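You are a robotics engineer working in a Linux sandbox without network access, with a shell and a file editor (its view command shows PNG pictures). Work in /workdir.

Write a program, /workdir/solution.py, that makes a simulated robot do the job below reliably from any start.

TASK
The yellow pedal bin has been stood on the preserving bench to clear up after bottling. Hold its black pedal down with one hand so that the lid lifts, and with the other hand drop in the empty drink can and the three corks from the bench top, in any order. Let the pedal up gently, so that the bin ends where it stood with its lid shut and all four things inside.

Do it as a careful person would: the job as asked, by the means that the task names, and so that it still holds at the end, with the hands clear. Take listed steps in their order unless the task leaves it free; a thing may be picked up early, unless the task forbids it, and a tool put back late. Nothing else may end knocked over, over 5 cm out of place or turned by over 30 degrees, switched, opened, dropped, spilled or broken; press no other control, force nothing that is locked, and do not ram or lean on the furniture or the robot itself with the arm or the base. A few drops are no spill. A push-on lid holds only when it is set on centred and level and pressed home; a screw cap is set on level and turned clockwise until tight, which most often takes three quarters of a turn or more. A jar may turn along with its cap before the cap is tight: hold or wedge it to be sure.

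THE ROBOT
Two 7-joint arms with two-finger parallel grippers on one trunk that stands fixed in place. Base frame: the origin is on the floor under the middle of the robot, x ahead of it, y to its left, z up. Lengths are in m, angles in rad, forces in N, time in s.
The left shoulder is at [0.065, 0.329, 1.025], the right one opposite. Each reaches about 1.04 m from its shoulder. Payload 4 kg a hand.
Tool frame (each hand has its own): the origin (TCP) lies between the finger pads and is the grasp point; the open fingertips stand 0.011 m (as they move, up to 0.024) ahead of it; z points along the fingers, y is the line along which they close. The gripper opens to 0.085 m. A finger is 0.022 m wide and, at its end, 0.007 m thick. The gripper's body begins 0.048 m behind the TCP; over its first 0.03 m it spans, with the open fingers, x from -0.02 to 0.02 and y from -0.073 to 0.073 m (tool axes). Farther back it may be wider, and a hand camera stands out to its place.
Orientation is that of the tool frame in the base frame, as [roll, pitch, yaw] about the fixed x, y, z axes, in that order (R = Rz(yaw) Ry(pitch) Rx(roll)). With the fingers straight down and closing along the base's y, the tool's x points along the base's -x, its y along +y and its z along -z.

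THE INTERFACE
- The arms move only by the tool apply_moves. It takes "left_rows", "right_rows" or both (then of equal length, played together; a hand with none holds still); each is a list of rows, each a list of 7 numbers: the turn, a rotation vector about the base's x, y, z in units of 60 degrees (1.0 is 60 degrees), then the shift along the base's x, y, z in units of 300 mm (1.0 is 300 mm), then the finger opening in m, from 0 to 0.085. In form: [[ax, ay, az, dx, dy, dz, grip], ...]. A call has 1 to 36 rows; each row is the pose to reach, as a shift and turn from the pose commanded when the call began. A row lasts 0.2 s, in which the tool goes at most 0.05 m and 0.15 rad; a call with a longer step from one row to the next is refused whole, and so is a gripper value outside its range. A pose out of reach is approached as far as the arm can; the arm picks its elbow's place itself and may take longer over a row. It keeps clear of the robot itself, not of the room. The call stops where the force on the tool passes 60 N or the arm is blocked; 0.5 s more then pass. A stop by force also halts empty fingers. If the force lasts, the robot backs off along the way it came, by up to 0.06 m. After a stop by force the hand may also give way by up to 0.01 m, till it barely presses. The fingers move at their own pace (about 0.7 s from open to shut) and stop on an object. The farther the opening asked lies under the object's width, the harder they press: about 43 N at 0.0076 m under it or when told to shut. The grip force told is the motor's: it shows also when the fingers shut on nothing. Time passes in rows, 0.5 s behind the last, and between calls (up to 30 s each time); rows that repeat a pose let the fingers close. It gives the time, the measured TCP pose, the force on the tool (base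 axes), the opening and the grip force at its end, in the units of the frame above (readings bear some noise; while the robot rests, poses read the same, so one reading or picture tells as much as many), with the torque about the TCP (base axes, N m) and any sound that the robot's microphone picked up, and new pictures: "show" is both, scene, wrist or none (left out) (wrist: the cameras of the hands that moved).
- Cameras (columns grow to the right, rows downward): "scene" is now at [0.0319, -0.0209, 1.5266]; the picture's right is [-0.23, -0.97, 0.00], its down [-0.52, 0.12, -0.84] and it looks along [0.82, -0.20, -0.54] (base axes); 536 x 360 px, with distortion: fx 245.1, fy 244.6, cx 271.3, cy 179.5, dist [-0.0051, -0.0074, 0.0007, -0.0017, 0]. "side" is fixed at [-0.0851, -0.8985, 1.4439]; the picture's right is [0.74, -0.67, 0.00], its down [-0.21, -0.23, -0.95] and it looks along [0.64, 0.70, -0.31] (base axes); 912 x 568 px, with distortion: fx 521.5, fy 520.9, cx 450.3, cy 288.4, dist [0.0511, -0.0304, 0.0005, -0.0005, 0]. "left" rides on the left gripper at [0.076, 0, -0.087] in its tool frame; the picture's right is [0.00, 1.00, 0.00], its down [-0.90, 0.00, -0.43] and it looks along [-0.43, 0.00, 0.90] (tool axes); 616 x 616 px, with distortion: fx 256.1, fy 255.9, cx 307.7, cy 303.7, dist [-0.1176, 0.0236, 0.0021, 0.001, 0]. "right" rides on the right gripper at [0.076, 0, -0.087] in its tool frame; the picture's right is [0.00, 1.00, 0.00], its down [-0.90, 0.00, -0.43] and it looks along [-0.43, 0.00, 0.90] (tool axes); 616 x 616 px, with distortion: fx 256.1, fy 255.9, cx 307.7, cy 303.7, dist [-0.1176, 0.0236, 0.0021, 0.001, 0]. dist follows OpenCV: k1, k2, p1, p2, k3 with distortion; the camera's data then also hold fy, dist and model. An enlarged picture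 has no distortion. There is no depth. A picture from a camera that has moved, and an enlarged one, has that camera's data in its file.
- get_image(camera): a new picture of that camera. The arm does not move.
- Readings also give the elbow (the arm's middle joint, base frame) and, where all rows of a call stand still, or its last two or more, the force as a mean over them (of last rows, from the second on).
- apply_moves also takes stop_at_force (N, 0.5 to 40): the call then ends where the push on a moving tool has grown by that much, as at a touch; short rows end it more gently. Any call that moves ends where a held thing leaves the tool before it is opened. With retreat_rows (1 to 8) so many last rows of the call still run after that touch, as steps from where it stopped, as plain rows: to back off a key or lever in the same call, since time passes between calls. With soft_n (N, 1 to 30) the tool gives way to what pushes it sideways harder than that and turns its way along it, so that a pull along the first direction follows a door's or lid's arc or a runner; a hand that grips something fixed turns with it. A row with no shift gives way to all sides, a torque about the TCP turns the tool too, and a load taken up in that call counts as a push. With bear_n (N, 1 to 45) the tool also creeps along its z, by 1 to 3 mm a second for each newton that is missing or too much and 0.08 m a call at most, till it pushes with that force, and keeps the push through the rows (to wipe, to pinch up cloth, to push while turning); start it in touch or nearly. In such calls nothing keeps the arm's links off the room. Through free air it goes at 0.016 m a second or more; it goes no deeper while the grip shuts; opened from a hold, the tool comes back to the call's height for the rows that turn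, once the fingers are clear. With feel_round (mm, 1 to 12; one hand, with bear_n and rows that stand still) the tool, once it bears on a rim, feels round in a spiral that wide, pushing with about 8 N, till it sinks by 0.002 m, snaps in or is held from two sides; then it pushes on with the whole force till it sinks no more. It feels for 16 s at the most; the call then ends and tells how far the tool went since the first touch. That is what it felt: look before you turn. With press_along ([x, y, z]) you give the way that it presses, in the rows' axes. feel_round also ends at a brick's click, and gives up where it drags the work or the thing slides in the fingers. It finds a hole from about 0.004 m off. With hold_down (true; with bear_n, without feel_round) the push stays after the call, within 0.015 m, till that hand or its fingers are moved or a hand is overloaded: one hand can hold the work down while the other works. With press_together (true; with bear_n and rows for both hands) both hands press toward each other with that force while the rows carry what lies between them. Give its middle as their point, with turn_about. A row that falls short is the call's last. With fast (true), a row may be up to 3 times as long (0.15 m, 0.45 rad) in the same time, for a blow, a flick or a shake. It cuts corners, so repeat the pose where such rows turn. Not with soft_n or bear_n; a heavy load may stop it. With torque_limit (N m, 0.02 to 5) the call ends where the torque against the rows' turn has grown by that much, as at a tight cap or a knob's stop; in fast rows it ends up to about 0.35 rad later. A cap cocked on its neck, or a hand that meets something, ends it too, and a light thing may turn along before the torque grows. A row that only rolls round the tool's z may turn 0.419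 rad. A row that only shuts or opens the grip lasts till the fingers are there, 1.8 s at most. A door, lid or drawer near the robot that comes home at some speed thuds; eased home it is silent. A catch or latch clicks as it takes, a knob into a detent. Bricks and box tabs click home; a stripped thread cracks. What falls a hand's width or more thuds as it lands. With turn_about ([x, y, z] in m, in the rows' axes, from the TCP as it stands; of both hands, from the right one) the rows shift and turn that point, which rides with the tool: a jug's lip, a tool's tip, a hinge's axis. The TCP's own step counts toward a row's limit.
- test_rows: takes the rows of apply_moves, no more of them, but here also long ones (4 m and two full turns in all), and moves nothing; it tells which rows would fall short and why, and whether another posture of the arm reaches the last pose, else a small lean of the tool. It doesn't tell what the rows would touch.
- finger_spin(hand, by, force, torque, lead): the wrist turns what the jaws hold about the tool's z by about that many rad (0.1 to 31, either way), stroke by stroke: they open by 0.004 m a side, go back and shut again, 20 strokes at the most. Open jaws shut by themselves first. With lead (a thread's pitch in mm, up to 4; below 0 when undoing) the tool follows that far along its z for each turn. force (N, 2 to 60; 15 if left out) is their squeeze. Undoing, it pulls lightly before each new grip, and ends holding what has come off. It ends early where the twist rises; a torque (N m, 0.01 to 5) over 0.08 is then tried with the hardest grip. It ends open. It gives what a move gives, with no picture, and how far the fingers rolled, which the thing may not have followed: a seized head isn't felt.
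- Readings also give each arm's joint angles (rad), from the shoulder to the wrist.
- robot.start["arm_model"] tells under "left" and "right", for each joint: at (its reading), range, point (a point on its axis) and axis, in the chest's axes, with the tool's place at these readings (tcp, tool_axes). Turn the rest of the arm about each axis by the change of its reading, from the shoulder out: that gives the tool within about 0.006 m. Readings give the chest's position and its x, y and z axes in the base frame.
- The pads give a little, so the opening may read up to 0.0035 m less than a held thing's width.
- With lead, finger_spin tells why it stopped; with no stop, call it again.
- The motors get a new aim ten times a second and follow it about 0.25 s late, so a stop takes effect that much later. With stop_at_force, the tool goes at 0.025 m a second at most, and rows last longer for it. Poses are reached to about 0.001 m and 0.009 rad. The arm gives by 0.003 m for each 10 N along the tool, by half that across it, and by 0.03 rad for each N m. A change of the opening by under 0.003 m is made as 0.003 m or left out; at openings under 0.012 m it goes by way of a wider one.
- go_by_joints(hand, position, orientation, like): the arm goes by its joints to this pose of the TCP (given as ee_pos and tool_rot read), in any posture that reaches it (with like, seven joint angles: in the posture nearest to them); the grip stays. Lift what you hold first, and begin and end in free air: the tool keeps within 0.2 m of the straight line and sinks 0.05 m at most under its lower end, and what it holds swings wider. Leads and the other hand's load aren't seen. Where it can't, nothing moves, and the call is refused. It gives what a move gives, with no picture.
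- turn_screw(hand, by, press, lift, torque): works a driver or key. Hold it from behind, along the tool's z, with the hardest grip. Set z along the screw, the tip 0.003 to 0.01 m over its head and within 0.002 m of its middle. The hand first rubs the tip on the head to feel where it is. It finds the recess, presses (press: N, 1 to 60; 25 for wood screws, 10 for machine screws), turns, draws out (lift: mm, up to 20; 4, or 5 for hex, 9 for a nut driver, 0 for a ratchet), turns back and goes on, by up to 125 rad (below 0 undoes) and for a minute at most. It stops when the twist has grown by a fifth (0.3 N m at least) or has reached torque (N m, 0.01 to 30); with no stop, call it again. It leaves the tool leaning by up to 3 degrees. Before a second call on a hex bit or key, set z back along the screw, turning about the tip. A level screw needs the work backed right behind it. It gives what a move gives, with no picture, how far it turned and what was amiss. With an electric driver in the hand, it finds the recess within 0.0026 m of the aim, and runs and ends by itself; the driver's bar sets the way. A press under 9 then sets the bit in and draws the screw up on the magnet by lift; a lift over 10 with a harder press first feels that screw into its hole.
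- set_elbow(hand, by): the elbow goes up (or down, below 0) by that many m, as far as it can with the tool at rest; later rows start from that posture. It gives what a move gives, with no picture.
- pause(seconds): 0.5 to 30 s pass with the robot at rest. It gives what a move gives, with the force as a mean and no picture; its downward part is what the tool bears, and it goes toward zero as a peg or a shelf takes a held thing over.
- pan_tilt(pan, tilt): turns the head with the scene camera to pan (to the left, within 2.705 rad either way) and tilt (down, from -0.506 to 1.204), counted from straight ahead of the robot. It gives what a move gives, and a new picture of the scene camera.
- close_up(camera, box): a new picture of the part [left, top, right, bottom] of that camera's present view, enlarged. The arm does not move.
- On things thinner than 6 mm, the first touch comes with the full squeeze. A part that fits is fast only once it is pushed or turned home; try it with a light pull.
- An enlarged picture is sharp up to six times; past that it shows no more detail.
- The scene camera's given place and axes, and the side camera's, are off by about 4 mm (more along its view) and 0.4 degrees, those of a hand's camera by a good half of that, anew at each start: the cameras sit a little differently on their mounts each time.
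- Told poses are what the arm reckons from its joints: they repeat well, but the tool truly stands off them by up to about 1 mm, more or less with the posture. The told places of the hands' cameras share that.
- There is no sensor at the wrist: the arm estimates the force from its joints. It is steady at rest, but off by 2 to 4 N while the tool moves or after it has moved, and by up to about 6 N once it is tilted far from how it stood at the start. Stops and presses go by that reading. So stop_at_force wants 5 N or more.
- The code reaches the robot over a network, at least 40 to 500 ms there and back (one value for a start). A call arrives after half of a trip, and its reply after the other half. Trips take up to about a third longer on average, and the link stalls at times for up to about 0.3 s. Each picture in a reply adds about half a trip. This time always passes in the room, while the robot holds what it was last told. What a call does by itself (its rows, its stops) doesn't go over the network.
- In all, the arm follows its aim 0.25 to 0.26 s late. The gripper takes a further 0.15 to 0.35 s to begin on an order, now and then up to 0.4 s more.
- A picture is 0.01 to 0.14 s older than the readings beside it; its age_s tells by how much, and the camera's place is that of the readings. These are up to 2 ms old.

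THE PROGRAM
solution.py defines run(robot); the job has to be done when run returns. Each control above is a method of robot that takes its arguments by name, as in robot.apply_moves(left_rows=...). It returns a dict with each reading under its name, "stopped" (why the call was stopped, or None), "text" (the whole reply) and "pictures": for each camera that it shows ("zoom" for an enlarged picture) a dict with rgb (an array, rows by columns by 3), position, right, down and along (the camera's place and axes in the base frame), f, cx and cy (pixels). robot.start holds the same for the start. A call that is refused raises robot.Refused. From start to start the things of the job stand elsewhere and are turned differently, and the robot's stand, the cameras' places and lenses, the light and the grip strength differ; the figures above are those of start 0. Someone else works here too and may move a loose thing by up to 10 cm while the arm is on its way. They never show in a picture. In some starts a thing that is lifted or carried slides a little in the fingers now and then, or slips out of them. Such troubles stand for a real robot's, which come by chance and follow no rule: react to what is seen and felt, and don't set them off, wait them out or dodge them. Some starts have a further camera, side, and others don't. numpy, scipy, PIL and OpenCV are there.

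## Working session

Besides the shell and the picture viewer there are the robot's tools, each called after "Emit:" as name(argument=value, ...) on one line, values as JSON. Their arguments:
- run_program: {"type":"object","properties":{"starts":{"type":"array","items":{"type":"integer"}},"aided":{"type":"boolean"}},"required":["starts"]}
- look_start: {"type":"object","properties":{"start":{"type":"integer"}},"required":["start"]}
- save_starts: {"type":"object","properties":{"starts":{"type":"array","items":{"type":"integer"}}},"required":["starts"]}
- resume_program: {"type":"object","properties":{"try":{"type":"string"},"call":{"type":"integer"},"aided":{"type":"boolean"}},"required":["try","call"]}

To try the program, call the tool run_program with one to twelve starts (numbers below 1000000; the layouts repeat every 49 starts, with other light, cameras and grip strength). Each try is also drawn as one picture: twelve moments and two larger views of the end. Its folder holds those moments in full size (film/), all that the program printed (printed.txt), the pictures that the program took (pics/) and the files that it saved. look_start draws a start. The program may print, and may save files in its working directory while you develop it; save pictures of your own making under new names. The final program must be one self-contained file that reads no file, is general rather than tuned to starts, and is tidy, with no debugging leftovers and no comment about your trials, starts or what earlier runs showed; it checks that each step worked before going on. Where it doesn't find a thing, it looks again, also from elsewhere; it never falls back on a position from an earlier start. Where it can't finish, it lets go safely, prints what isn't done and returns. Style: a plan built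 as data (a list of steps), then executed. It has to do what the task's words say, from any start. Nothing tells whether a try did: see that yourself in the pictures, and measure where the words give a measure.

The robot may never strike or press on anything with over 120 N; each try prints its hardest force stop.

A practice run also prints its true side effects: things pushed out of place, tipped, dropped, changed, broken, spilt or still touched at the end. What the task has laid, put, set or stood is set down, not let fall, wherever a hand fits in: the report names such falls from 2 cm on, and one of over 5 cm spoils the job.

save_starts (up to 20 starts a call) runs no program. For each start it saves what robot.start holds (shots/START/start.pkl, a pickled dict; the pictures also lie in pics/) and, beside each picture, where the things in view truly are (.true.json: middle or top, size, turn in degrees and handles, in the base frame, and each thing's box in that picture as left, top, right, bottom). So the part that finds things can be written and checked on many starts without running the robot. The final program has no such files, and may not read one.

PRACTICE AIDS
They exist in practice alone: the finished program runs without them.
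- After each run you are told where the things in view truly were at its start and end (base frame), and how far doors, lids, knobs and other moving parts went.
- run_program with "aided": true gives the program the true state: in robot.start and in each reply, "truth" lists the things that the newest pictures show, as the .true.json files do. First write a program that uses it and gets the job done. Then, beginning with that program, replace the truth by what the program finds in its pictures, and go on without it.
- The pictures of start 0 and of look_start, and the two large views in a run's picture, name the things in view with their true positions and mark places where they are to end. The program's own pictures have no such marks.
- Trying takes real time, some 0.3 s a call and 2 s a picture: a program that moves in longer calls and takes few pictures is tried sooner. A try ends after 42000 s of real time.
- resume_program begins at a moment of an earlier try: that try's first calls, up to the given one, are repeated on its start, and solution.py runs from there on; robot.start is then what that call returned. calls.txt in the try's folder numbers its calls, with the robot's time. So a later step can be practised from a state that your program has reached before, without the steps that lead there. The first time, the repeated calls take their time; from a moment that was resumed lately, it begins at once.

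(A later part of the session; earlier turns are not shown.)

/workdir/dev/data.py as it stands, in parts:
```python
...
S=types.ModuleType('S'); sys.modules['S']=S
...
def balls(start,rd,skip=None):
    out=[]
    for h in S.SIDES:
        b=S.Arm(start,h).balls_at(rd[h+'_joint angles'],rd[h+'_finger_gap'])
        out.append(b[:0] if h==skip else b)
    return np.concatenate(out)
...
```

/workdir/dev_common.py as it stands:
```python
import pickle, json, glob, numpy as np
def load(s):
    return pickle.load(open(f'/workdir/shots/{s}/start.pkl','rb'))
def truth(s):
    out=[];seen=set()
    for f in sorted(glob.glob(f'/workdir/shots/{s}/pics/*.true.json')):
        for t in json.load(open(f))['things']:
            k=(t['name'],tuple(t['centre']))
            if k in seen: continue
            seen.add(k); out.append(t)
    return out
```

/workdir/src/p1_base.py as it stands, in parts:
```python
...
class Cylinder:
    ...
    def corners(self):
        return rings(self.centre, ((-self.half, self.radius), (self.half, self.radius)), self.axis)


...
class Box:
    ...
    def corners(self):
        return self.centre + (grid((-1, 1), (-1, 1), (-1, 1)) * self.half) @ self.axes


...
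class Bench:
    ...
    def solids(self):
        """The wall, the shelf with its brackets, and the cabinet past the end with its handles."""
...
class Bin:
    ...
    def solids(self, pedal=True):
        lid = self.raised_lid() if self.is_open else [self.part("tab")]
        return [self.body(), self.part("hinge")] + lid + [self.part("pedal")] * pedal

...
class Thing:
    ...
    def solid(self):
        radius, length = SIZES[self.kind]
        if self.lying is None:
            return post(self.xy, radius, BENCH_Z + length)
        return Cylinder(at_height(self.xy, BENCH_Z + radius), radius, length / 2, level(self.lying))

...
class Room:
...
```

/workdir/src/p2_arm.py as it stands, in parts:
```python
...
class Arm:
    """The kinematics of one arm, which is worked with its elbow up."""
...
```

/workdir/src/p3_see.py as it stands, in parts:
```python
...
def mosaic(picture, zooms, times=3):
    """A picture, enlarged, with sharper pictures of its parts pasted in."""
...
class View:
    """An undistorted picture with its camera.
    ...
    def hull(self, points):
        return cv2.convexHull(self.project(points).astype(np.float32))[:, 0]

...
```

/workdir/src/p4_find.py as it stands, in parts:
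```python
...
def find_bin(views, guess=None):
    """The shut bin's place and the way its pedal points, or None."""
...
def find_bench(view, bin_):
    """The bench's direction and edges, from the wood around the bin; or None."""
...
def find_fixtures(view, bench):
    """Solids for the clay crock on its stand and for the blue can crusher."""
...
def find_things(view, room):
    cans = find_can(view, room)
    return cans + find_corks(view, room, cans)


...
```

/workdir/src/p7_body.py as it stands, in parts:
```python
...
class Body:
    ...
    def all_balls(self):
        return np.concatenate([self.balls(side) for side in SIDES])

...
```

Emit:
run_program(starts=[0,2,5,9])

```text
start 0: the program ran to its end; ended at 420 s after 202 calls; force stops 0; side effects: none; picture: runs/015_start0/film.png
truly, at the start (base frame, m): empty lemonade can middle [0.532, -0.604, 0.917], turned 58.0 degrees; yellow recycling bin middle [0.809, 0.07, 1.032], turned -139.0 degrees; cork middle [0.562, -0.006, 0.881], turned -25.0 degrees; cork middle [0.519, -0.087, 0.881], turned -26.0 degrees; cork middle [0.465, -0.041, 0.881], turned 157.0 degrees; vinegar cruet middle [0.55, 0.231, 0.902], turned -90.0 degrees; lettuce middle [0.55, 0.6, 0.906], turned -90.0 degrees; vinegar crock tap middle [0.765, 0.38, 1.043], turned to 0.0 degrees (shut 0.0, open 90.0); yellow recycling bin pedal middle [0.711, 0.184, 0.899], turned to -0.0 degrees (shut 0.0, open 6.0); tall fridge-freezer fridge door middle [0.401, -1.019, 1.262], turned to 0.0 degrees (shut 0.0, open 112.0)
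truly, at the end (base frame, m): empty lemonade can middle [0.771, 0.104, 0.917], turned 73.0 degrees; yellow recycling bin middle [0.809, 0.07, 1.032], turned -140.0 degrees; cork middle [0.737, 0.053, 0.896], turned -107.0 degrees; cork middle [0.706, 0.067, 0.905], turned 177.0 degrees; cork middle [0.732, 0.019, 0.896], turned 113.0 degrees; lettuce middle [0.55, 0.6, 0.906], turned -90.0 degrees
truly, parts that move: vinegar crock tap turns from 0 (shut) to 90 (open) degrees: 0 at the start, 0 to 0 on the way, 0 at the end; yellow recycling bin pedal turns from 0 (shut) to 6 (open) degrees: -0 at the start, -0 to 6.5 on the way, -0 at the end; tall fridge-freezer fridge door turns from 0 (shut) to 112 (open) degrees: 0 at the start, 0 to 0 on the way, 0 at the end; yellow recycling bin lid turns from 0 (shut) to 94 (open) degrees: -0 at the start, -0 to 68.2 on the way, -0 at the end; empty preserving jar lid turns from 0 (shut) to 115 (open) degrees: -0 at the start, -0 to -0 on the way, -0 at the end; jar of mirabelles clip turns from 0 (shut) to 110 (open) degrees: -0 at the start, -0 to -0 on the way, -0 at the end; jar of cherries clip turns from 0 (shut) to 110 (open) degrees: -0 at the start, -0 to -0 on the way, -0 at the end; jar of stewed apple clip turns from 0 (shut) to 110 (open) degrees: -0 at the start, -0 to -0 on the way, -0 at the end
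7308 [-3.7 -3.3  9.7]
press 0.9008 0.8968557521937308 [-3.9 -4.5 10.9]
press 0.9007 0.8968557521937308 [-5.7 -5.8 15.7]
step drop_in ['left', Thing(kind='can', xy=array([0.713, 0.987]), lying=None)] 252.7
a can is left for later: a can is not to be seen
step put_back [] 265.3
step park [] 265.3
step ease_pedal_up [] 265.3
ease 0.028000000000000025 [-2.9 -4.  12.7]
ease 0.027899999999999925 [-2.2 -3.5 10.7]
ease 0.027899999999999925 [-1.2 -2.4  7.8]
ease 0.027799999999999936 [-0.2 -1.5  4.9]
ease 0.027699999999999947 [ 1.1 -0.7  3. ]
ease 0.02749999999999997 [-0.2 -1.2  3. ]
ease 0.02639999999999998 [-0.8 -2.4  4. ]
ease 0.02169999999999994 [-1.6 -3.3  5.6]
ease 0.017699999999999938 [-1.8 -2.   7.1]
ease 0.012399999999999967 [-2.5 -1.7  8.3]
ease 0.007900000000000018 [-2.4 -1.3  9.1]
ease 0.0044999999999999485 [-2.3 -1.7  9.9]
   [ 141 apply_moves 300.5 None ['heard: thud'] ]
ease 0.0006999999999999229 [-2.1 -2.3  8.3]
ease -0.000300000000000078 [-0.4 -0.3  5.5]
ease -0.00040000000000006697 [-0.1 -0.7  2.9]
ease -0.000500000000000056 [-0.9 -0.8 -0.2]
ease -0.000300000000000078 [-0.9 -1.3 -0.9]
step park [] 334.1
step check_lid_shut [] 340.3
step survey [] 341.5
Approach(turn=np.float64(0.0), pedal_hand='left', cost=np.float64(5.566158227324266), moves=[('left', Thing(kind='can', xy=array([0.713, 0.988]), lying=None), array([ 0.525, -0.011]))], things=[Thing(kind='can', xy=array([0.713, 0.988]), lying=None)])
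step move_over ['left', Thing(kind='can', xy=array([0.713, 0.988]), lying=None), array([ 0.525, -0.011])] 342.8
move_over: the left hand cannot get at a can
step put_back [] 364.2
step park [] 364.2
step ease_pedal_up [] 364.2
step park [] 364.2
step check_lid_shut [] 364.2
step survey [] 367.0
Approach(turn=np.float64(0.0), pedal_hand='left', cost=np.float64(8.579314114036517), moves=[('left', Thing(kind='can', xy=array([0.714, 0.988]), lying=None), array([ 0.526, -0.011]))], things=[Thing(kind='can', xy=array([0.714, 0.988]), lying=None)])
step move_over ['left', Thing(kind='can', xy=array([0.714, 0.988]), lying=None), array([ 0.526, -0.011])] 368.2
move_over: the left hand cannot get at a can
step put_back [] 411.2
step park [] 411.2
step ease_pedal_up [] 411.2
step park [] 411.2
step check_lid_shut [] 411.2
step survey [] 414.0
Approach(turn=np.float64(0.0), pedal_hand='left', cost=np.float64(21.118346005127957), moves=[], things=[])
step turn_back [] 418.9
step park [] 418.9
Not done: 1 can(s) not known to be in the bin
real 1249 cpu 121 calls 202

start 2: the program ran to its end; ended at 1089 s after 532 calls; force stops 0; side effects: none; picture: runs/015_start2/film.png
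truly, at the start (base frame, m): empty lemonade can middle [0.5, -0.306, 0.917], turned -94.0 degrees; yellow recycling bin middle [0.818, -0.108, 1.032], turned -75.0 degrees; cork middle [0.49, 0.251, 0.881], turned -58.0 degrees; cork middle [0.535, 0.206, 0.881], turned -99.0 degrees; cork middle [0.815, 0.182, 0.881], turned 36.0 degrees; vinegar cruet middle [0.55, 0.408, 0.902], turned -90.0 degrees; lettuce middle [0.55, 0.6, 0.906], turned -90.0 degrees; vinegar crock tap middle [0.765, 0.38, 1.043], turned to 0.0 degrees (shut 0.0, open 90.0); yellow recycling bin pedal middle [0.673, -0.146, 0.899], turned to -0.0 degrees (shut 0.0, open 6.0)
truly, at the end (base frame, m): empty lemonade can middle [0.869, -0.139, 0.917], turned -10.0 degrees; yellow recycling bin middle [0.819, -0.107, 1.032], turned -76.0 degrees; cork middle [0.787, -0.104, 0.896], turned -124.0 degrees; cork middle [0.755, -0.141, 0.896], turned 80.0 degrees; cork middle [0.76, -0.065, 0.896], turned -179.0 degrees; lettuce middle [0.55, 0.6, 0.906], turned -90.0 degrees; vinegar cruet middle [0.55, 0.408, 0.902], turned -90.0 degrees
truly, parts that move: vinegar crock tap turns from 0 (shut) to 90 (open) degrees: 0 at the start, 0 to 0 on the way, 0 at the end; yellow recycling bin pedal turns from 0 (shut) to 6 (open) degrees: -0 at the start, -0 to 6.5 on the way, -0 at the end; yellow recycling bin lid turns from 0 (shut) to 94 (open) degrees: -0 at the start, -0 to 68.2 on the way, -0 at the end; can crusher lever turns from 0 (shut) to 85 (open) degrees: 85 at the start, 85 to 85 on the way, 85 at the end; empty preserving jar lid turns from 0 (shut) to 115 (open) degrees: -0 at the start, -0 to -0 on the way, -0 at the end; jar of mirabelles clip turns from 0 (shut) to 110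 (open) degrees: -0 at the start, -0 to -0 on the way, -0 at the end; jar of ratatouille clip turns from 0 (shut) to 110 (open) degrees: -0 at the start, -0 to -0 on the way, -0 at the end; jar of mirabelles lid turns from 0 (shut) to 115 (open) degrees: -0 at the start, -0 to -0 on the way, -0 at the end
e left hand could not be lined up with a can
step put_back [] 848.9
step park [] 848.9
step ease_pedal_up [] 848.9
step park [] 848.9
step check_lid_shut [] 848.9
step survey [] 854.9
Approach(turn=np.float64(0.0), pedal_hand='right', cost=np.float64(17.257107169886634), moves=[('left', Thing(kind='can', xy=array([0.732, 0.984]), lying=None), array([0.687, 0.254]))], things=[Thing(kind='can', xy=array([0.732, 0.984]), lying=None)])
step move_over ['left', Thing(kind='can', xy=array([0.732, 0.984]), lying=None), array([0.687, 0.254])] 856.5
move_over: a can is not to be seen
step put_back [] 923.1
step park [] 923.1
step ease_pedal_up [] 923.1
step park [] 923.1
step check_lid_shut [] 923.1
step survey [] 928.7
Approach(turn=np.float64(0.0), pedal_hand='right', cost=np.float64(1.500705191522397), moves=[], things=[Thing(kind='can', xy=array([0.515, 1.059]), lying=None)])
step press_pedal ['right'] 967.3
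press 0.9346 0.8968557521937308 [-1.2 -2.4 -0.4]
press 0.9301 0.8968557521937308 [-1.3 -1.8  0. ]
press 0.9276 0.8968557521937308 [-1.9 -2.9  4.6]
press 0.9274 0.8968557521937308 [-4.3 -3.7 11.1]
press 0.9245 0.8968557521937308 [-7.8 -4.2 12.6]
press 0.919 0.8968557521937308 [-6.4 -4.5 13.5]
press 0.9122 0.8968557521937308 [-4.  -1.6 11.3]
   [ 492 apply_moves 992.3 None ['heard: click'] ]
press 0.9064 0.8968557521937308 [-4.2 -3.1 10. ]
press 0.9003 0.8968557521937308 [-1.3 -3.   7.9]
press 0.899 0.8968557521937308 [-3.9 -3.4 13. ]
step drop_in ['left', Thing(kind='can', xy=array([0.515, 1.059]), lying=None)] 996.6
a can is left for later: a can is not to be seen
step put_back [] 1010.7
step park [] 1010.7
step ease_pedal_up [] 1010.7
ease 0.028000000000000025 [-2.4 -2.6  9.8]
ease 0.027900000000000036 [-0.9 -2.   5.4]
ease 0.027800000000000047 [ 0.1 -1.5  1.6]
ease 0.02750000000000008 [-1.3 -1.9  3. ]
ease 0.02510000000000001 [-3.5 -2.3  3. ]
ease 0.02080000000000004 [-3.8 -2.9  5. ]
ease 0.01760000000000006 [-3.8 -2.3  6.2]
ease 0.01430000000000009 [-3.5 -2.5  6.8]
ease 0.010700000000000043 [-4.  -2.6  7.7]
ease 0.007200000000000095 [-3.8 -2.1  7. ]
ease 0.0036000000000000476 [-3.7 -2.   7.6]
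ease 0.000200000000000089 [-2.5 -1.5  4.9]
ease -0.0004999999999999449 [-1.  -0.9  0.1]
ease -0.0005999999999999339 [-1.7 -1.4 -1.6]
ease -0.0016999999999999238 [-1.5 -3.3 -2.2]
step park [] 1076.4
step check_lid_shut [] 1082.0
step survey [] 1083.5
step turn_back [] 1085.2
step park [] 1085.2
Not done: 1 can(s) not known to be in the bin
real 2876 cpu 170 calls 532

start 5: the program ran to its end; ended at 245 s after 100 calls; force stops 0; side effects: none; picture: runs/015_start5/film.png
truly, at the start (base frame, m): empty lemonade can middle [0.528, -0.328, 0.917], turned 41.0 degrees; yellow recycling bin middle [0.81, -0.15, 1.032], turned -11.0 degrees; cork middle [0.501, -0.122, 0.881], turned 100.0 degrees; cork middle [0.599, -0.064, 0.881], turned -71.0 degrees; cork middle [0.478, 0.083, 0.881], turned 174.0 degrees; vinegar cruet middle [0.55, 0.25, 0.902], turned -90.0 degrees; lettuce middle [0.55, 0.6, 0.906], turned -90.0 degrees; vinegar crock tap middle [0.765, 0.38, 1.043], turned to 0.0 degrees (shut 0.0, open 90.0)
truly, at the end (base frame, m): empty lemonade can middle [0.774, -0.19, 0.917], turned 90.0 degrees; yellow recycling bin middle [0.81, -0.15, 1.032], turned -11.0 degrees; cork middle [0.723, -0.149, 0.896], turned -58.0 degrees; cork middle [0.804, -0.243, 0.896], turned -48.0 degrees; cork middle [0.722, -0.103, 0.896], turned -28.0 degrees; lettuce middle [0.55, 0.6, 0.906], turned -90.0 degrees
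truly, parts that move: vinegar crock tap turns from 0 (shut) to 90 (open) degrees: 0 at the start, 0 to 0 on the way, 0 at the end; yellow recycling bin pedal turns from 0 (shut) to 6 (open) degrees: -0 at the start, -0 to 6.5 on the way, -0 at the end; can crusher lever turns from 0 (shut) to 85 (open) degrees: 85 at the start, 85 to 85 on the way, 85 at the end; yellow recycling bin lid turns from 0 (shut) to 94 (open) degrees: -0 at the start, -0 to 68.2 on the way, -0 at the end; jar of mirabelles clip turns from 0 (shut) to 110 (open) degrees: -0 at the start, -0 to -0 on the way, -0 at the end; jar of ratatouille clip turns from 0 (shut) to 110 (open) degrees: -0 at the start, -0 to -0 on the way, -0 at the end; jar of mirabelles lid turns from 0 (shut) to 115 (open) degrees: -0 at the start, -0 to -0 on the way, -0 at the end; jar of ratatouille lid turns from 0 (shut) to 115 (open) degrees: -0 at the start, -0 to -0 on the way, -0 at the end
y [] 0.0
step survey [] 24.5
Approach(turn=np.float64(0.0), pedal_hand='right', cost=np.float64(1.8891457589124219), moves=[], things=[Thing(kind='cork', xy=array([0.491, 0.078]), lying=None), Thing(kind='cork', xy=array([ 0.513, -0.128]), lying=None), Thing(kind='cork', xy=array([ 0.614, -0.07 ]), lying=None), Thing(kind='can', xy=array([ 0.542, -0.338]), lying=None)])
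step press_pedal ['right'] 26.6
press 0.9353 0.8968557521937308 [-1.9  0.5 -1. ]
press 0.9302 0.8968557521937308 [-0.9  1.4 -0.7]
press 0.9275 0.8968557521937308 [-0.1  3.   1.6]
press 0.9274 0.8968557521937308 [-2.7  2.7  8. ]
press 0.9261 0.8968557521937308 [-4.6  2.2 12.9]
press 0.9209 0.8968557521937308 [-6.1  1.1 13.8]
press 0.9155 0.8968557521937308 [-4.6  0.8 14.3]
   [ 24 apply_moves 54.4 None ['heard: click'] ]
press 0.9087 0.8968557521937308 [-4.2  1.7 12.3]
press 0.9012 0.8968557521937308 [-1.5  1.1  6.7]
press 0.8985 0.8968557521937308 [-2.3 -0.1  8.4]
press 0.8984 0.8968557521937308 [-4.8 -0.7 14.4]
step drop_in ['left', Thing(kind='cork', xy=array([0.491, 0.078]), lying=None)] 59.9
   [ 38 apply_moves 83.9 None ['heard: thud'] ]
step drop_in ['left', Thing(kind='cork', xy=array([ 0.499, -0.119]), lying=None)] 85.3
   [ 49 apply_moves 108.8 None ['heard: thud'] ]
step drop_in ['left', Thing(kind='cork', xy=array([ 0.598, -0.061]), lying=None)] 110.3
   [ 60 apply_moves 133.9 None ['heard: thud'] ]
step drop_in ['left', Thing(kind='can', xy=array([ 0.542, -0.338]), lying=None)] 135.4
   [ 72 apply_moves 161.1 None ['heard: thud'] ]
step put_back [] 163.3
step park [] 163.3
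step ease_pedal_up [] 170.1
ease 0.028000000000000025 [-2.  -0.6 11.7]
ease 0.028000000000000025 [-2.3 -0.1  8.6]
ease 0.027900000000000036 [1.  0.3 4.5]
ease 0.027800000000000047 [0.4 0.8 1.5]
ease 0.027699999999999947 [0.1 0.  0.4]
ease 0.027000000000000024 [-1.3 -0.6  2.8]
ease 0.022800000000000042 [-1.3  0.   5.2]
ease 0.01859999999999995 [-1.8 -0.4  6.3]
ease 0.014499999999999957 [-3.6  0.6  7.9]
ease 0.010700000000000043 [-5.4  0.3  7.8]
ease 0.007299999999999973 [-5.6  0.   8.3]
ease 0.0040999999999999925 [-5.8  0.6  8.6]
ease 0.0007000000000000339 [-5.   0.8  6.7]
ease -0.0009000000000000119 [-3.6  0.9  3. ]
ease -0.0010000000000000009 [-3.4 -0.4  0.9]
ease -0.0010999999999999899 [-1.8  0.4 -2.8]
step park [] 233.4
step check_lid_shut [] 239.1
step survey [] 240.3
Approach(turn=0.0, pedal_hand='', cost=10.0, moves=[], things=[])
step turn_back [] 242.0
step park [] 242.0
Done.
real 621 cpu 7 calls 100

start 9: the program ran to its end; ended at 927 s after 446 calls; force stops 0; side effects: none; picture: runs/015_start9/film.png
truly, at the start (base frame, m): empty lemonade can middle [0.563, -0.535, 0.917], turned -113.0 degrees; yellow recycling bin middle [0.859, 0.041, 1.032], turned 115.0 degrees; cork middle [0.615, 0.201, 0.881], turned 31.0 degrees; cork middle [0.597, 0.4, 0.881], turned -61.0 degrees; cork middle [0.606, -0.053, 0.881], turned 58.0 degrees; vinegar cruet middle [0.55, 0.31, 0.902], turned -90.0 degrees; vinegar crock tap middle [0.765, 0.43, 1.043], turned to 0.0 degrees (shut 0.0, open 90.0); lettuce middle [0.55, 0.65, 0.906], turned -90.0 degrees; tall fridge-freezer fridge door middle [0.401, -0.969, 1.262], turned to 0.0 degrees (shut 0.0, open 112.0)
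truly, at the end (base frame, m): empty lemonade can middle [0.845, 0.034, 0.917], turned 132.0 degrees; yellow recycling bin middle [0.861, 0.039, 1.032], turned 116.0 degrees; cork middle [0.937, 0.089, 0.896], turned 151.0 degrees; cork middle [0.91, 0.129, 0.896], turned 60.0 degrees; cork middle [0.911, 0.065, 0.896], turned 40.0 degrees; lettuce middle [0.55, 0.65, 0.906], turned -90.0 degrees
truly, parts that move: vinegar crock tap turns from 0 (shut) to 90 (open) degrees: 0 at the start, 0 to 0 on the way, 0 at the end; tall fridge-freezer fridge door turns from 0 (shut) to 112 (open) degrees: 0 at the start, 0 to 0 on the way, 0 at the end; yellow recycling bin lid turns from 0 (shut) to 94 (open) degrees: -0 at the start, -0 to 68.2 on the way, -0 at the end; can crusher lever turns from 0 (shut) to 85 (open) degrees: 85 at the start, 85 to 85 on the way, 85 at the end; yellow recycling bin pedal turns from 0 (shut) to 6 (open) degrees: -0 at the start, -0 to 6.5 on the way, -0 at the end; jar of mirabelles clip turns from 0 (shut) to 110 (open) degrees: -0 at the start, -0 to -0 on the way, -0 at the end; jar of ratatouille clip turns from 0 (shut) to 110 (open) degrees: -0 at the start, -0 to -0 on the way, -0 at the end; jar of mirabelles lid turns from 0 (shut) to 115 (open) degrees: -0 at the start, -0 to -0 on the way, -0 at the end
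57521937308 [-0.1 -2.7  0.9]
press 0.9296 0.8968557521937308 [-0.6 -1.9  1.1]
press 0.9279 0.8968557521937308 [-1.5 -1.1  4. ]
press 0.9278 0.8968557521937308 [-3.2  0.1  8.7]
press 0.9277 0.8968557521937308 [-5.   1.4 13.2]
press 0.9253 0.8968557521937308 [-6.2  2.7 15. ]
press 0.9194 0.8968557521937308 [-5.9  1.6 14.4]
press 0.9127 0.8968557521937308 [-4.2  0.7 13.2]
   [ 321 apply_moves 643.5 None ['heard: click'] ]
press 0.9059 0.8968557521937308 [-1.  -0.4 12. ]
press 0.899 0.8968557521937308 [-1.2 -1.1 10.1]
press 0.8989 0.8968557521937308 [-3.4  0.1 14.3]
step drop_in ['right', Thing(kind='can', xy=array([ 0.564, -0.541]), lying=None)] 647.3
   [ 335 apply_moves 670.7 None ['heard: thud'] ]
step put_back [] 672.2
step park [] 672.2
step ease_pedal_up [] 678.2
ease 0.028000000000000025 [-2.3 -0.4 12.7]
ease 0.028000000000000025 [-0.9 -1.3  9.8]
ease 0.027900000000000036 [ 0.4 -2.   6.9]
ease 0.027800000000000047 [ 1.2 -2.4  5. ]
ease 0.027700000000000058 [ 1.7 -2.8  3.7]
ease 0.027200000000000002 [-0.5 -2.6  3.9]
ease 0.023700000000000054 [-1.  -3.4  6.1]
ease 0.01870000000000005 [-3.2 -1.7  7.2]
ease 0.014700000000000046 [-1.8 -1.7  8.3]
ease 0.010100000000000109 [-1.3 -0.8  9.6]
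ease 0.006400000000000072 [-1.3  0.1 10.2]
ease 0.0016000000000000458 [-0.9 -0.1  9.7]
ease -0.0006999999999999229 [-0.1 -0.6  7.8]
ease -0.0007999999999999119 [ 1.  -1.2  5. ]
ease -0.0007999999999999119 [ 1.3 -1.9  2.6]
ease -0.0008999999999999009 [ 1.  -1.2  0.2]
ease -0.0026999999999999247 [ 0.3 -1.5 -0.4]
step park [] 753.1
step check_lid_shut [] 759.6
step survey [] 760.8
Approach(turn=0.0, pedal_hand='', cost=10.0, moves=[], things=[])
step turn_back [] 838.0
squeeze [array([4.4, 9.7, 4.3]), array([-8.7, -9. , -3. ])]
arc [array([-1.1,  2.1,  3. ]), array([-3.8, -8.6, -2.3])]
stroke 45.0 turned -99.26746758430963 off [0.022 0.002]
squeeze [array([ 2.6, 11.1,  4. ]), array([-8.8, -9.7, -4.4])]
arc [array([0.4, 8.9, 3.3]), array([ -0.1, -11.1,  -2.7])]
stroke 45.0 turned -56.24592062247123 off [ 0.01  -0.003]
squeeze [array([ 3.9, 11.3,  4.2]), array([-7.9, -9.9, -3.1])]
arc [array([0.4, 7.2, 3.7]), array([ -1.5, -11.1,  -2.2])]
stroke 45.0 turned -11.672259729878451 off [ 0.002 -0.004]
squeeze [array([-4.2, 13.2,  5.3]), array([-4.5, -8.5, -3.6])]
arc [array([2.6, 8.7, 3.1]), array([ -3.8, -11.5,  -2.6])]
stroke 14.590324662348063 turned 0.9502541797801278 off [ 0.003 -0.002]
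step park [] 927.4
Not done: 1 cork(s) not known to be in the bin
real 2426 cpu 73 calls 446
```

```bash
cd /workdir; ls runs | tail -5
```

```text
014_start0
015_start0
015_start2
015_start5
015_start9
```

```bash
cd /workdir; for s in 0 2 9; do echo "=== $s"; grep -v -E '^(press|ease) ' runs/015_start$s/printed.txt | cut -c1-420 | grep -v -E 'step (put_back|park|check_lid|ease)'; done
```

```text
=== 0
step get_ready [] 0.0
step survey [] 21.8
Approach(turn=np.float64(0.0), pedal_hand='left', cost=np.float64(1.3445102960658406), moves=[], things=[Thing(kind='cork', xy=array([ 0.469, -0.042]), lying=None), Thing(kind='cork', xy=array([ 0.524, -0.088]), lying=None), Thing(kind='cork', xy=array([ 0.566, -0.006]), lying=None), Thing(kind='can', xy=array([ 0.541, -0.616]), lying=None)])
step press_pedal ['left'] 23.4
   [ 25 apply_moves 47.0 None ['heard: click'] ]
step drop_in ['right', Thing(kind='cork', xy=array([ 0.469, -0.042]), lying=None)] 50.6
   [ 38 apply_moves 73.6 None ['heard: thud'] ]
step drop_in ['right', Thing(kind='cork', xy=array([ 0.524, -0.088]), lying=None)] 75.6
   [ 49 apply_moves 96.7 None ['heard: thud'] ]
step drop_in ['right', Thing(kind='cork', xy=array([ 0.566, -0.006]), lying=None)] 98.7
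   [ 60 apply_moves 119.9 None ['heard: thud'] ]
step drop_in ['right', Thing(kind='can', xy=array([ 0.541, -0.616]), lying=None)] 121.9
   [ 72 apply_moves 149.0 None ['heard: thud'] ]
step survey [] 220.2
Approach(turn=np.float64(0.0), pedal_hand='right', cost=np.float64(3.33335198150278), moves=[], things=[Thing(kind='can', xy=array([0.713, 0.987]), lying=None)])
step press_pedal ['right'] 221.5
   [ 113 apply_moves 249.1 None ['heard: click'] ]
step drop_in ['left', Thing(kind='can', xy=array([0.713, 0.987]), lying=None)] 252.7
a can is left for later: a can is not to be seen
   [ 141 apply_moves 300.5 None ['heard: thud'] ]
step survey [] 341.5
Approach(turn=np.float64(0.0), pedal_hand='left', cost=np.float64(5.566158227324266), moves=[('left', Thing(kind='can', xy=array([0.713, 0.988]), lying=None), array([ 0.525, -0.011]))], things=[Thing(kind='can', xy=array([0.713, 0.988]), lying=None)])
step move_over ['left', Thing(kind='can', xy=array([0.713, 0.988]), lying=None), array([ 0.525, -0.011])] 342.8
move_over: the left hand cannot get at a can
step survey [] 367.0
Approach(turn=np.float64(0.0), pedal_hand='left', cost=np.float64(8.579314114036517), moves=[('left', Thing(kind='can', xy=array([0.714, 0.988]), lying=None), array([ 0.526, -0.011]))], things=[Thing(kind='can', xy=array([0.714, 0.988]), lying=None)])
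step move_over ['left', Thing(kind='can', xy=array([0.714, 0.988]), lying=None), array([ 0.526, -0.011])] 368.2
move_over: the left hand cannot get at a can
step survey [] 414.0
Approach(turn=np.float64(0.0), pedal_hand='left', cost=np.float64(21.118346005127957), moves=[], things=[])
step turn_back [] 418.9
Not done: 1 can(s) not known to be in the bin
real 1249 cpu 121 calls 202
=== 2
step get_ready [] 0.0
step survey [] 18.0
Approach(turn=np.float64(0.0), pedal_hand='right', cost=np.float64(3.7658940727527233), moves=[('right', Thing(kind='can', xy=array([ 0.506, -0.306]), lying=None), array([ 0.526, -0.028]))], things=[Thing(kind='cork', xy=array([0.494, 0.254]), lying=None), Thing(kind='cork', xy=array([0.539, 0.208]), lying=None), Thing(kind='can', xy=array([ 0.506, -0.306]), lying=None), Thing(kind='cork', xy=array([0.817, 0.183]), l
step move_over ['right', Thing(kind='can', xy=array([ 0.506, -0.306]), lying=None), array([ 0.526, -0.028])] 20.1
step press_pedal ['right'] 55.8
   [ 36 apply_moves 76.8 None ['heard: click'] ]
step drop_in ['left', Thing(kind='cork', xy=array([0.493, 0.25 ]), lying=None)] 81.2
   [ 49 apply_moves 107.2 None ['heard: thud'] ]
step drop_in ['left', Thing(kind='cork', xy=array([0.541, 0.208]), lying=None)] 108.8
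   [ 69 apply_moves 149.5 None ['heard: thud'] ]
step drop_in ['left', Thing(kind='can', xy=array([ 0.528, -0.028]), lying=None)] 151.9
   [ 80 apply_moves 175.8 None ['heard: thud'] ]
step drop_in ['left', Thing(kind='cork', xy=array([0.817, 0.183]), lying=None)] 177.3
   [ 91 apply_moves 202.0 None ['heard: thud'] ]
   [ 105 apply_moves 245.1 None ['heard: thud'] ]
step survey [] 279.0
Approach(turn=np.float64(0.0), pedal_hand='right', cost=np.float64(2.3102678422409686), moves=[], things=[Thing(kind='can', xy=array([0.731, 0.985]), lying=None)])
step press_pedal ['right'] 280.7
   [ 131 apply_moves 311.7 None ['heard: click'] ]
step drop_in ['left', Thing(kind='can', xy=array([0.731, 0.985]), lying=None)] 316.0
a can is left for later: the left hand could not be lined up with a can
step survey [] 492.6
Approach(turn=np.float64(0.0), pedal_hand='right', cost=np.float64(5.12359668392315), moves=[], things=[Thing(kind='can', xy=array([0.733, 0.984]), lying=None)])
step press_pedal ['right'] 494.2
   [ 244 apply_moves 529.0 None ['heard: click'] ]
step drop_in ['left', Thing(kind='can', xy=array([0.733, 0.984]), lying=None)] 533.4
a can is left for later: the left hand could not be lined up with a can
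step survey [] 711.5
Approach(turn=np.float64(0.0), pedal_hand='right', cost=np.float64(8.242550962987846), moves=[('left', Thing(kind='can', xy=array([0.732, 0.984]), lying=None), array([0.687, 0.254]))], things=[Thing(kind='can', xy=array([0.732, 0.984]), lying=None)])
step move_over ['left', Thing(kind='can', xy=array([0.732, 0.984]), lying=None), array([0.687, 0.254])] 713.2
move_over: the left hand could not be lined up with a can
step survey [] 854.9
Approach(turn=np.float64(0.0), pedal_hand='right', cost=np.float64(17.257107169886634), moves=[('left', Thing(kind='can', xy=array([0.732, 0.984]), lying=None), array([0.687, 0.254]))], things=[Thing(kind='can', xy=array([0.732, 0.984]), lying=None)])
step move_over ['left', Thing(kind='can', xy=array([0.732, 0.984]), lying=None), array([0.687, 0.254])] 856.5
move_over: a can is not to be seen
step survey [] 928.7
Approach(turn=np.float64(0.0), pedal_hand='right', cost=np.float64(1.500705191522397), moves=[], things=[Thing(kind='can', xy=array([0.515, 1.059]), lying=None)])
step press_pedal ['right'] 967.3
   [ 492 apply_moves 992.3 None ['heard: click'] ]
step drop_in ['left', Thing(kind='can', xy=array([0.515, 1.059]), lying=None)] 996.6
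a can is left for later: a can is not to be seen
step survey [] 1083.5
step turn_back [] 1085.2
Not done: 1 can(s) not known to be in the bin
real 2876 cpu 170 calls 532
=== 9
step get_ready [] 0.0
step survey [] 19.1
Approach(turn=np.float64(-120.0), pedal_hand='right', cost=np.float64(9.60058064284459), moves=[], things=[Thing(kind='cork', xy=array([ 0.604, -0.054]), lying=None), Thing(kind='cork', xy=array([0.611, 0.2  ]), lying=None), Thing(kind='cork', xy=array([0.597, 0.401]), lying=None), Thing(kind='can', xy=array([0.707, 1.034]), lying=None)])
step turn_bin [np.float64(-120.0)] 20.9
squeeze [array([-7.4,  9.8,  2. ]), array([ 0.5, -8.6, -3.7])]
arc [array([-4.9,  9.5,  4.2]), array([ 1.6, -4.5, -2.7])]
stroke -45.0 turned -21.865619235015288 off [ 0.015 -0.001]
squeeze [array([-9.9,  5.2,  5.6]), array([ -0.8, -12.1,  -4. ])]
arc [array([-3.5,  8.9,  5.1]), array([ 1.4, -6.4, -1.9])]
stroke -45.0 turned -38.40042680619632 off [ 0.012 -0.   ]
squeeze [array([-11.6,   7.3,   2.4]), array([  1.7, -10.9,  -3.3])]
arc [array([-2.9,  6.3,  4.8]), array([ 0.3, -0.4, -2.5])]
stroke -45.0 turned -63.11007359511291 off [ 0.027 -0.007]
squeeze [array([-7.9,  5.5,  3.1]), array([  2.3, -12. ,  -1.4])]
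arc [array([-4.5,  3.9,  5.2]), array([-0.6, -0.4, -2. ])]
stroke -45.0 turned -85.71489234797812 off [ 0.048 -0.009]
squeeze [array([-8.6,  7.8,  3.4]), array([  1.4, -11.1,  -3.9])]
arc [array([-3.3,  4.5,  3.1]), array([-1.1, -2.9, -0.9])]
stroke -42.85638456502735 turned -108.81621898386106 off [ 0.064 -0.007]
squeeze [array([-3.5,  6.3,  2.8]), array([ -3.6, -11.1,  -3.2])]
arc [array([-3.1,  6.3,  2.6]), array([ 2.7, -8.5, -3.1])]
stroke -13.979726270173671 turned -118.0940399001338 off [ 0.064 -0.003]
squeeze [array([-1.3,  5.3,  3.1]), array([ -3.7, -12.7,  -4.7])]
arc [array([1.7, 5.2, 4.4]), array([  3.5, -12.9,  -3.4])]
stroke -2.382450124832758 turned -120.65086376159246 off [0.059 0.   ]
squeeze [array([-6.4,  5.7,  3.6]), array([ -4.2, -12.1,  -3.2])]
arc [array([4.7, 5.4, 4.6]), array([ 3.5, -8.8, -4.3])]
stroke 0.8135797019905766 turned -120.83498176920168 off [ 0.054 -0.005]
squeeze [array([-4.5,  8.8,  4.4]), array([-4.8, -9.1, -3.4])]
arc [array([2.9, 5.3, 4.7]), array([ 2.1, -9.9, -3. ])]
stroke 1.0437272115020946 turned -120.13500248904992 off [ 0.053 -0.003]
squeeze [array([-2.1,  8. ,  2.4]), array([ -5. , -10.7,  -3.6])]
arc [array([2.4, 5.4, 3.8]), array([ 1.5, -8.7, -3.1])]
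stroke 0.16875311131240522 turned -119.50204899474599 off [ 0.053 -0.003]
squeeze [array([-4.5,  8.5,  1.8]), array([-1.9, -9.6, -3.6])]
arc [array([1.8, 4.3, 3.7]), array([ 5.8, -8.3, -2.9])]
stroke -0.6224387565675116 turned -120.45823757606743 off [ 0.048 -0.007]
squeeze [array([-2.6,  9.6,  3. ]), array([-3.9, -7.1, -3.2])]
arc [array([1.7, 4.3, 4.2]), array([  3.9, -10.7,  -4.4])]
stroke 0.5727969700842905 turned -120.91693654108991 off [ 0.041 -0.004]
squeeze [array([-2.4,  9.8,  3.8]), array([-4.1, -9.3, -4.1])]
arc [array([3.4, 4.1, 3. ]), array([  5.1, -10. ,  -3.3])]
stroke 1.146170676362388 turned -120.86988707153873 off [ 0.035 -0.003]
squeeze [array([-0.9,  9.8,  2.7]), array([ -5.8, -10.9,  -3.1])]
arc [array([3.5, 6.1, 2. ]), array([ 1.8, -8.3, -2.9])]
stroke 1.087358839423409 turned -120.27491226474436 off [ 0.034 -0.002]
squeeze [array([-0.7, 10.2,  3. ]), array([ -4.8, -11.5,  -4. ])]
arc [array([4.6, 6.1, 2.9]), array([ 2.2, -6.7, -3.1])]
stroke 0.3436403309304481 turned -119.42406337048962 off [ 0.034 -0.002]
squeeze [array([-6.9,  8.2,  4.7]), array([ -3.1, -10.3,  -3.2])]
arc [array([1.6, 5.8, 4.9]), array([ 4.7, -8.6, -3.6])]
stroke -0.7199207868879753 turned -119.79067293679788 off [ 0.027 -0.003]
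squeeze [array([-6.1, 10.9,  3.7]), array([ 0. , -8.9, -3.8])]
arc [array([0.9, 2.5, 2.8]), array([ 4.6, -9.7, -4. ])]
stroke -0.2616588290026556 turned -121.671361251029 off [ 0.026 -0.003]
squeeze [array([-4.3,  8.4,  3.8]), array([ -2.5, -10.6,  -3.2])]
arc [array([3.7, 6.2, 3.6]), array([ 3.6, -8.3, -3.9])]
stroke 2.089201563786247 turned -120.22857334245936 off [ 0.02  -0.003]
squeeze [array([-5.4, 10.5,  5.1]), array([-0.7, -9.1, -3.7])]
arc [array([2.3, 5.2, 5.1]), array([ 7.2, -8.4, -2.7])]
stroke 0.2857166780741949 turned -119.80218334092604 off [ 0.014 -0.004]
squeeze [array([-4. , 12.5,  4.7]), array([ -1.1, -10. ,  -3.7])]
arc [array([1.7, 6.9, 3.8]), array([ 4.1, -8.9, -2.3])]
stroke -0.2472708238424559 turned -120.36195571945788 off [ 0.009 -0.003]
step press_pedal ['right'] 337.2
   [ 211 apply_moves 359.0 None ['heard: click'] ]
step drop_in ['left', Thing(kind='cork', xy=array([ 0.604, -0.054]), lying=None)] 362.8
   [ 224 apply_moves 386.8 None ['heard: thud'] ]
step drop_in ['left', Thing(kind='cork', xy=array([0.613, 0.205]), lying=None)] 388.1
   [ 235 apply_moves 412.7 None ['heard: thud'] ]
step drop_in ['left', Thing(kind='cork', xy=array([0.596, 0.4  ]), lying=None)] 413.9
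   [ 246 apply_moves 438.3 None ['heard: thud'] ]
step drop_in ['left', Thing(kind='can', xy=array([0.707, 1.034]), lying=None)] 439.8
a can is left for later: a can is not to be seen
step survey [] 543.1
Approach(turn=np.float64(-15.0), pedal_hand='left', cost=np.float64(22.706044925867634), moves=[], things=[Thing(kind='can', xy=array([ 0.564, -0.541]), lying=None)])
step turn_bin [np.float64(-135.13836237253034)] 544.4
squeeze [array([-10.1,   8.8,   3.7]), array([  2.7, -11.1,  -4.1])]
arc [array([-3.9,  6.8,  4.5]), array([ 5.9, -9.6, -4.2])]
stroke -18.75 turned -139.75118584150928 off [ 0.004 -0.004]
squeeze [array([-3.1, 11.7,  2.3]), array([-4.6, -9.7, -3.2])]
arc [array([3.7, 7.8, 3.6]), array([ -4.2, -11.1,  -2.8])]
stroke 5.766029336223681 turned -135.01509958546083 off [ 0.007 -0.001]
step press_pedal ['left'] 621.4
   [ 321 apply_moves 643.5 None ['heard: click'] ]
step drop_in ['right', Thing(kind='can', xy=array([ 0.564, -0.541]), lying=None)] 647.3
   [ 335 apply_moves 670.7 None ['heard: thud'] ]
step survey [] 760.8
Approach(turn=0.0, pedal_hand='', cost=10.0, moves=[], things=[])
step turn_back [] 838.0
squeeze [array([4.4, 9.7, 4.3]), array([-8.7, -9. , -3. ])]
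arc [array([-1.1,  2.1,  3. ]), array([-3.8, -8.6, -2.3])]
stroke 45.0 turned -99.26746758430963 off [0.022 0.002]
squeeze [array([ 2.6, 11.1,  4. ]), array([-8.8, -9.7, -4.4])]
arc [array([0.4, 8.9, 3.3]), array([ -0.1, -11.1,  -2.7])]
stroke 45.0 turned -56.24592062247123 off [ 0.01  -0.003]
squeeze [array([ 3.9, 11.3,  4.2]), array([-7.9, -9.9, -3.1])]
arc [array([0.4, 7.2, 3.7]), array([ -1.5, -11.1,  -2.2])]
stroke 45.0 turned -11.672259729878451 off [ 0.002 -0.004]
squeeze [array([-4.2, 13.2,  5.3]), array([-4.5, -8.5, -3.6])]
arc [array([2.6, 8.7, 3.1]), array([ -3.8, -11.5,  -2.6])]
stroke 14.590324662348063 turned 0.9502541797801278 off [ 0.003 -0.002]
Not done: 1 cork(s) not known to be in the bin
real 2426 cpu 73 calls 446
```

View /workdir/runs/015_start9/film.png

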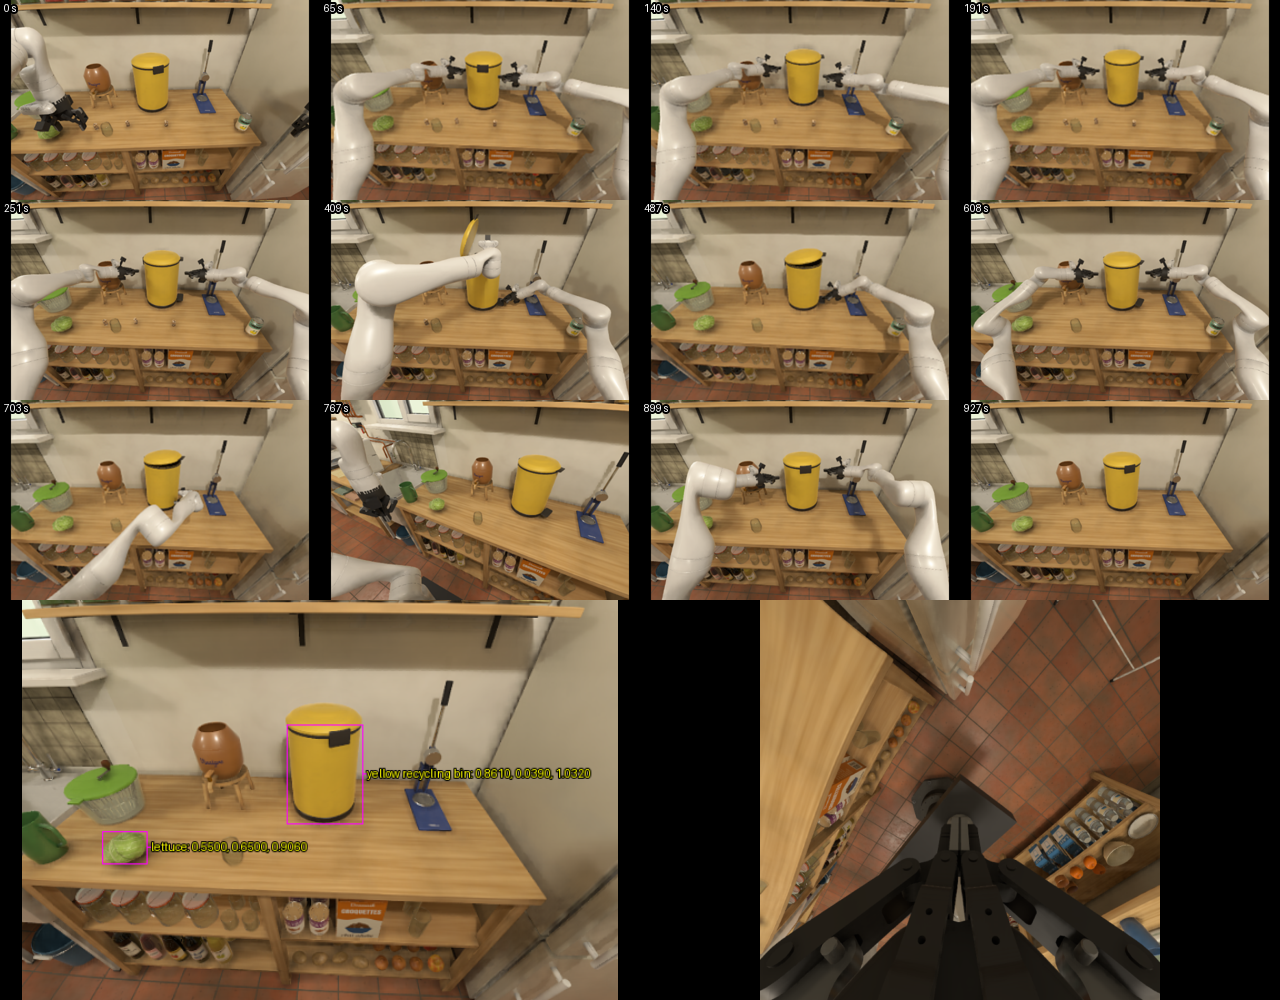

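```bash
cd /workdir/dev; cat > logs.py <<'EOF'
from data import *
def calls(d):
    start,log=pickle.load(open(f'/workdir/runs/{d}/log.pkl','rb')); return start,log
class B(S.Body):
    def __init__(s,start):
        s.state=dict(start); s.arms={h:S.Arm(start,h) for h in S.SIDES}
def views(d):
    """yields (call number, kind, view) for the surveys and hand pictures of a run"""
    start,log=calls(d); b=B(start)
    for i,(n,k,o) in enumerate(log):
        if isinstance(o,str): continue
        b.state.update(o)
        if n=='pan_tilt':
            z=[]
            for n2,k2,o2 in log[i+1:]:
                if n2!='close_up': break
                z.append(o2['pictures']['zoom'])
            p=o['pictures']['scene']; balls=b.all_balls()
            yield i+1,('survey' if len(z)==6 else 'bin' if z else 'plain'),(lambda p=p,z=z,balls=balls:S.View(S.mosaic(p,z) if z else p,balls))
        if n=='get_image':
            p=o['pictures'][k['camera']]; balls=b.all_balls()
            bes=np.linalg.norm(balls[:,:3]-p['position'],axis=1)<balls[:,3]+.03
            yield i+1,k['camera'],(lambda p=p,balls=balls[~bes]:S.View(p,balls,on_hand=True))
def room_from(v):
    b=S.find_bin([v]); be=S.find_bench(v,b); return S.Room(b,be,S.find_fixtures(v,be))
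def draw(v,room,things):
    o=v.rgb.copy(); be=room.bench
    for so in room.fixtures+room.clutter+room.cruet+room.bin.solids(): cv2.polylines(o,[np.int32(v.hull(so.corners()))],True,(0,255,255),1)
    for t in things: cv2.polylines(o,[np.int32(v.hull(t.solid().corners()))],True,(255,0,0),2)
    return o
EOF
cat > t_sv.py <<'EOF'
from logs import *
ims=[]
for d,idx in [('015_start9',0),('015_start9',1),('015_start2',1)]:
    i,k,f=[x for x in views(d) if x[1]=='survey'][idx]; v=f(); room=room_from(v); th=S.find_things(v,room); print(d,i,th,room.bench)
    ims.append(draw(v,room,th)[300:850])
cv2.imwrite('../view/a.png',np.vstack(ims)[...,::-1])
EOF
python3 t_sv.py
```

```text
015_start9 5 [Thing(kind='can', xy=array([0.707, 1.034]), lying=None), Thing(kind='cork', xy=array([0.596, 0.401]), lying=None), Thing(kind='cork', xy=array([0.611, 0.2  ]), lying=None), Thing(kind='cork', xy=array([ 0.604, -0.054]), lying=None)] Bench(heading=0.1334959150064976, front=np.float64(0.450976031876838), wall=np.float64(1.0459760318768385), end=np.float64(-0.6126272793411703))
015_start9 254 [Thing(kind='cork', xy=array([ 0.816, -0.085]), lying=None)] Bench(heading=0.2814711938427772, front=np.float64(0.4493828214931759), wall=np.float64(1.0493828214931762), end=np.float64(-0.5498150867380099))
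015_start2 112 [Thing(kind='can', xy=array([0.731, 0.985]), lying=None)] Bench(heading=0.4147825458644556, front=np.float64(0.456049160463041), wall=np.float64(1.0560491604630418), end=np.float64(-0.6617398866798114))
```

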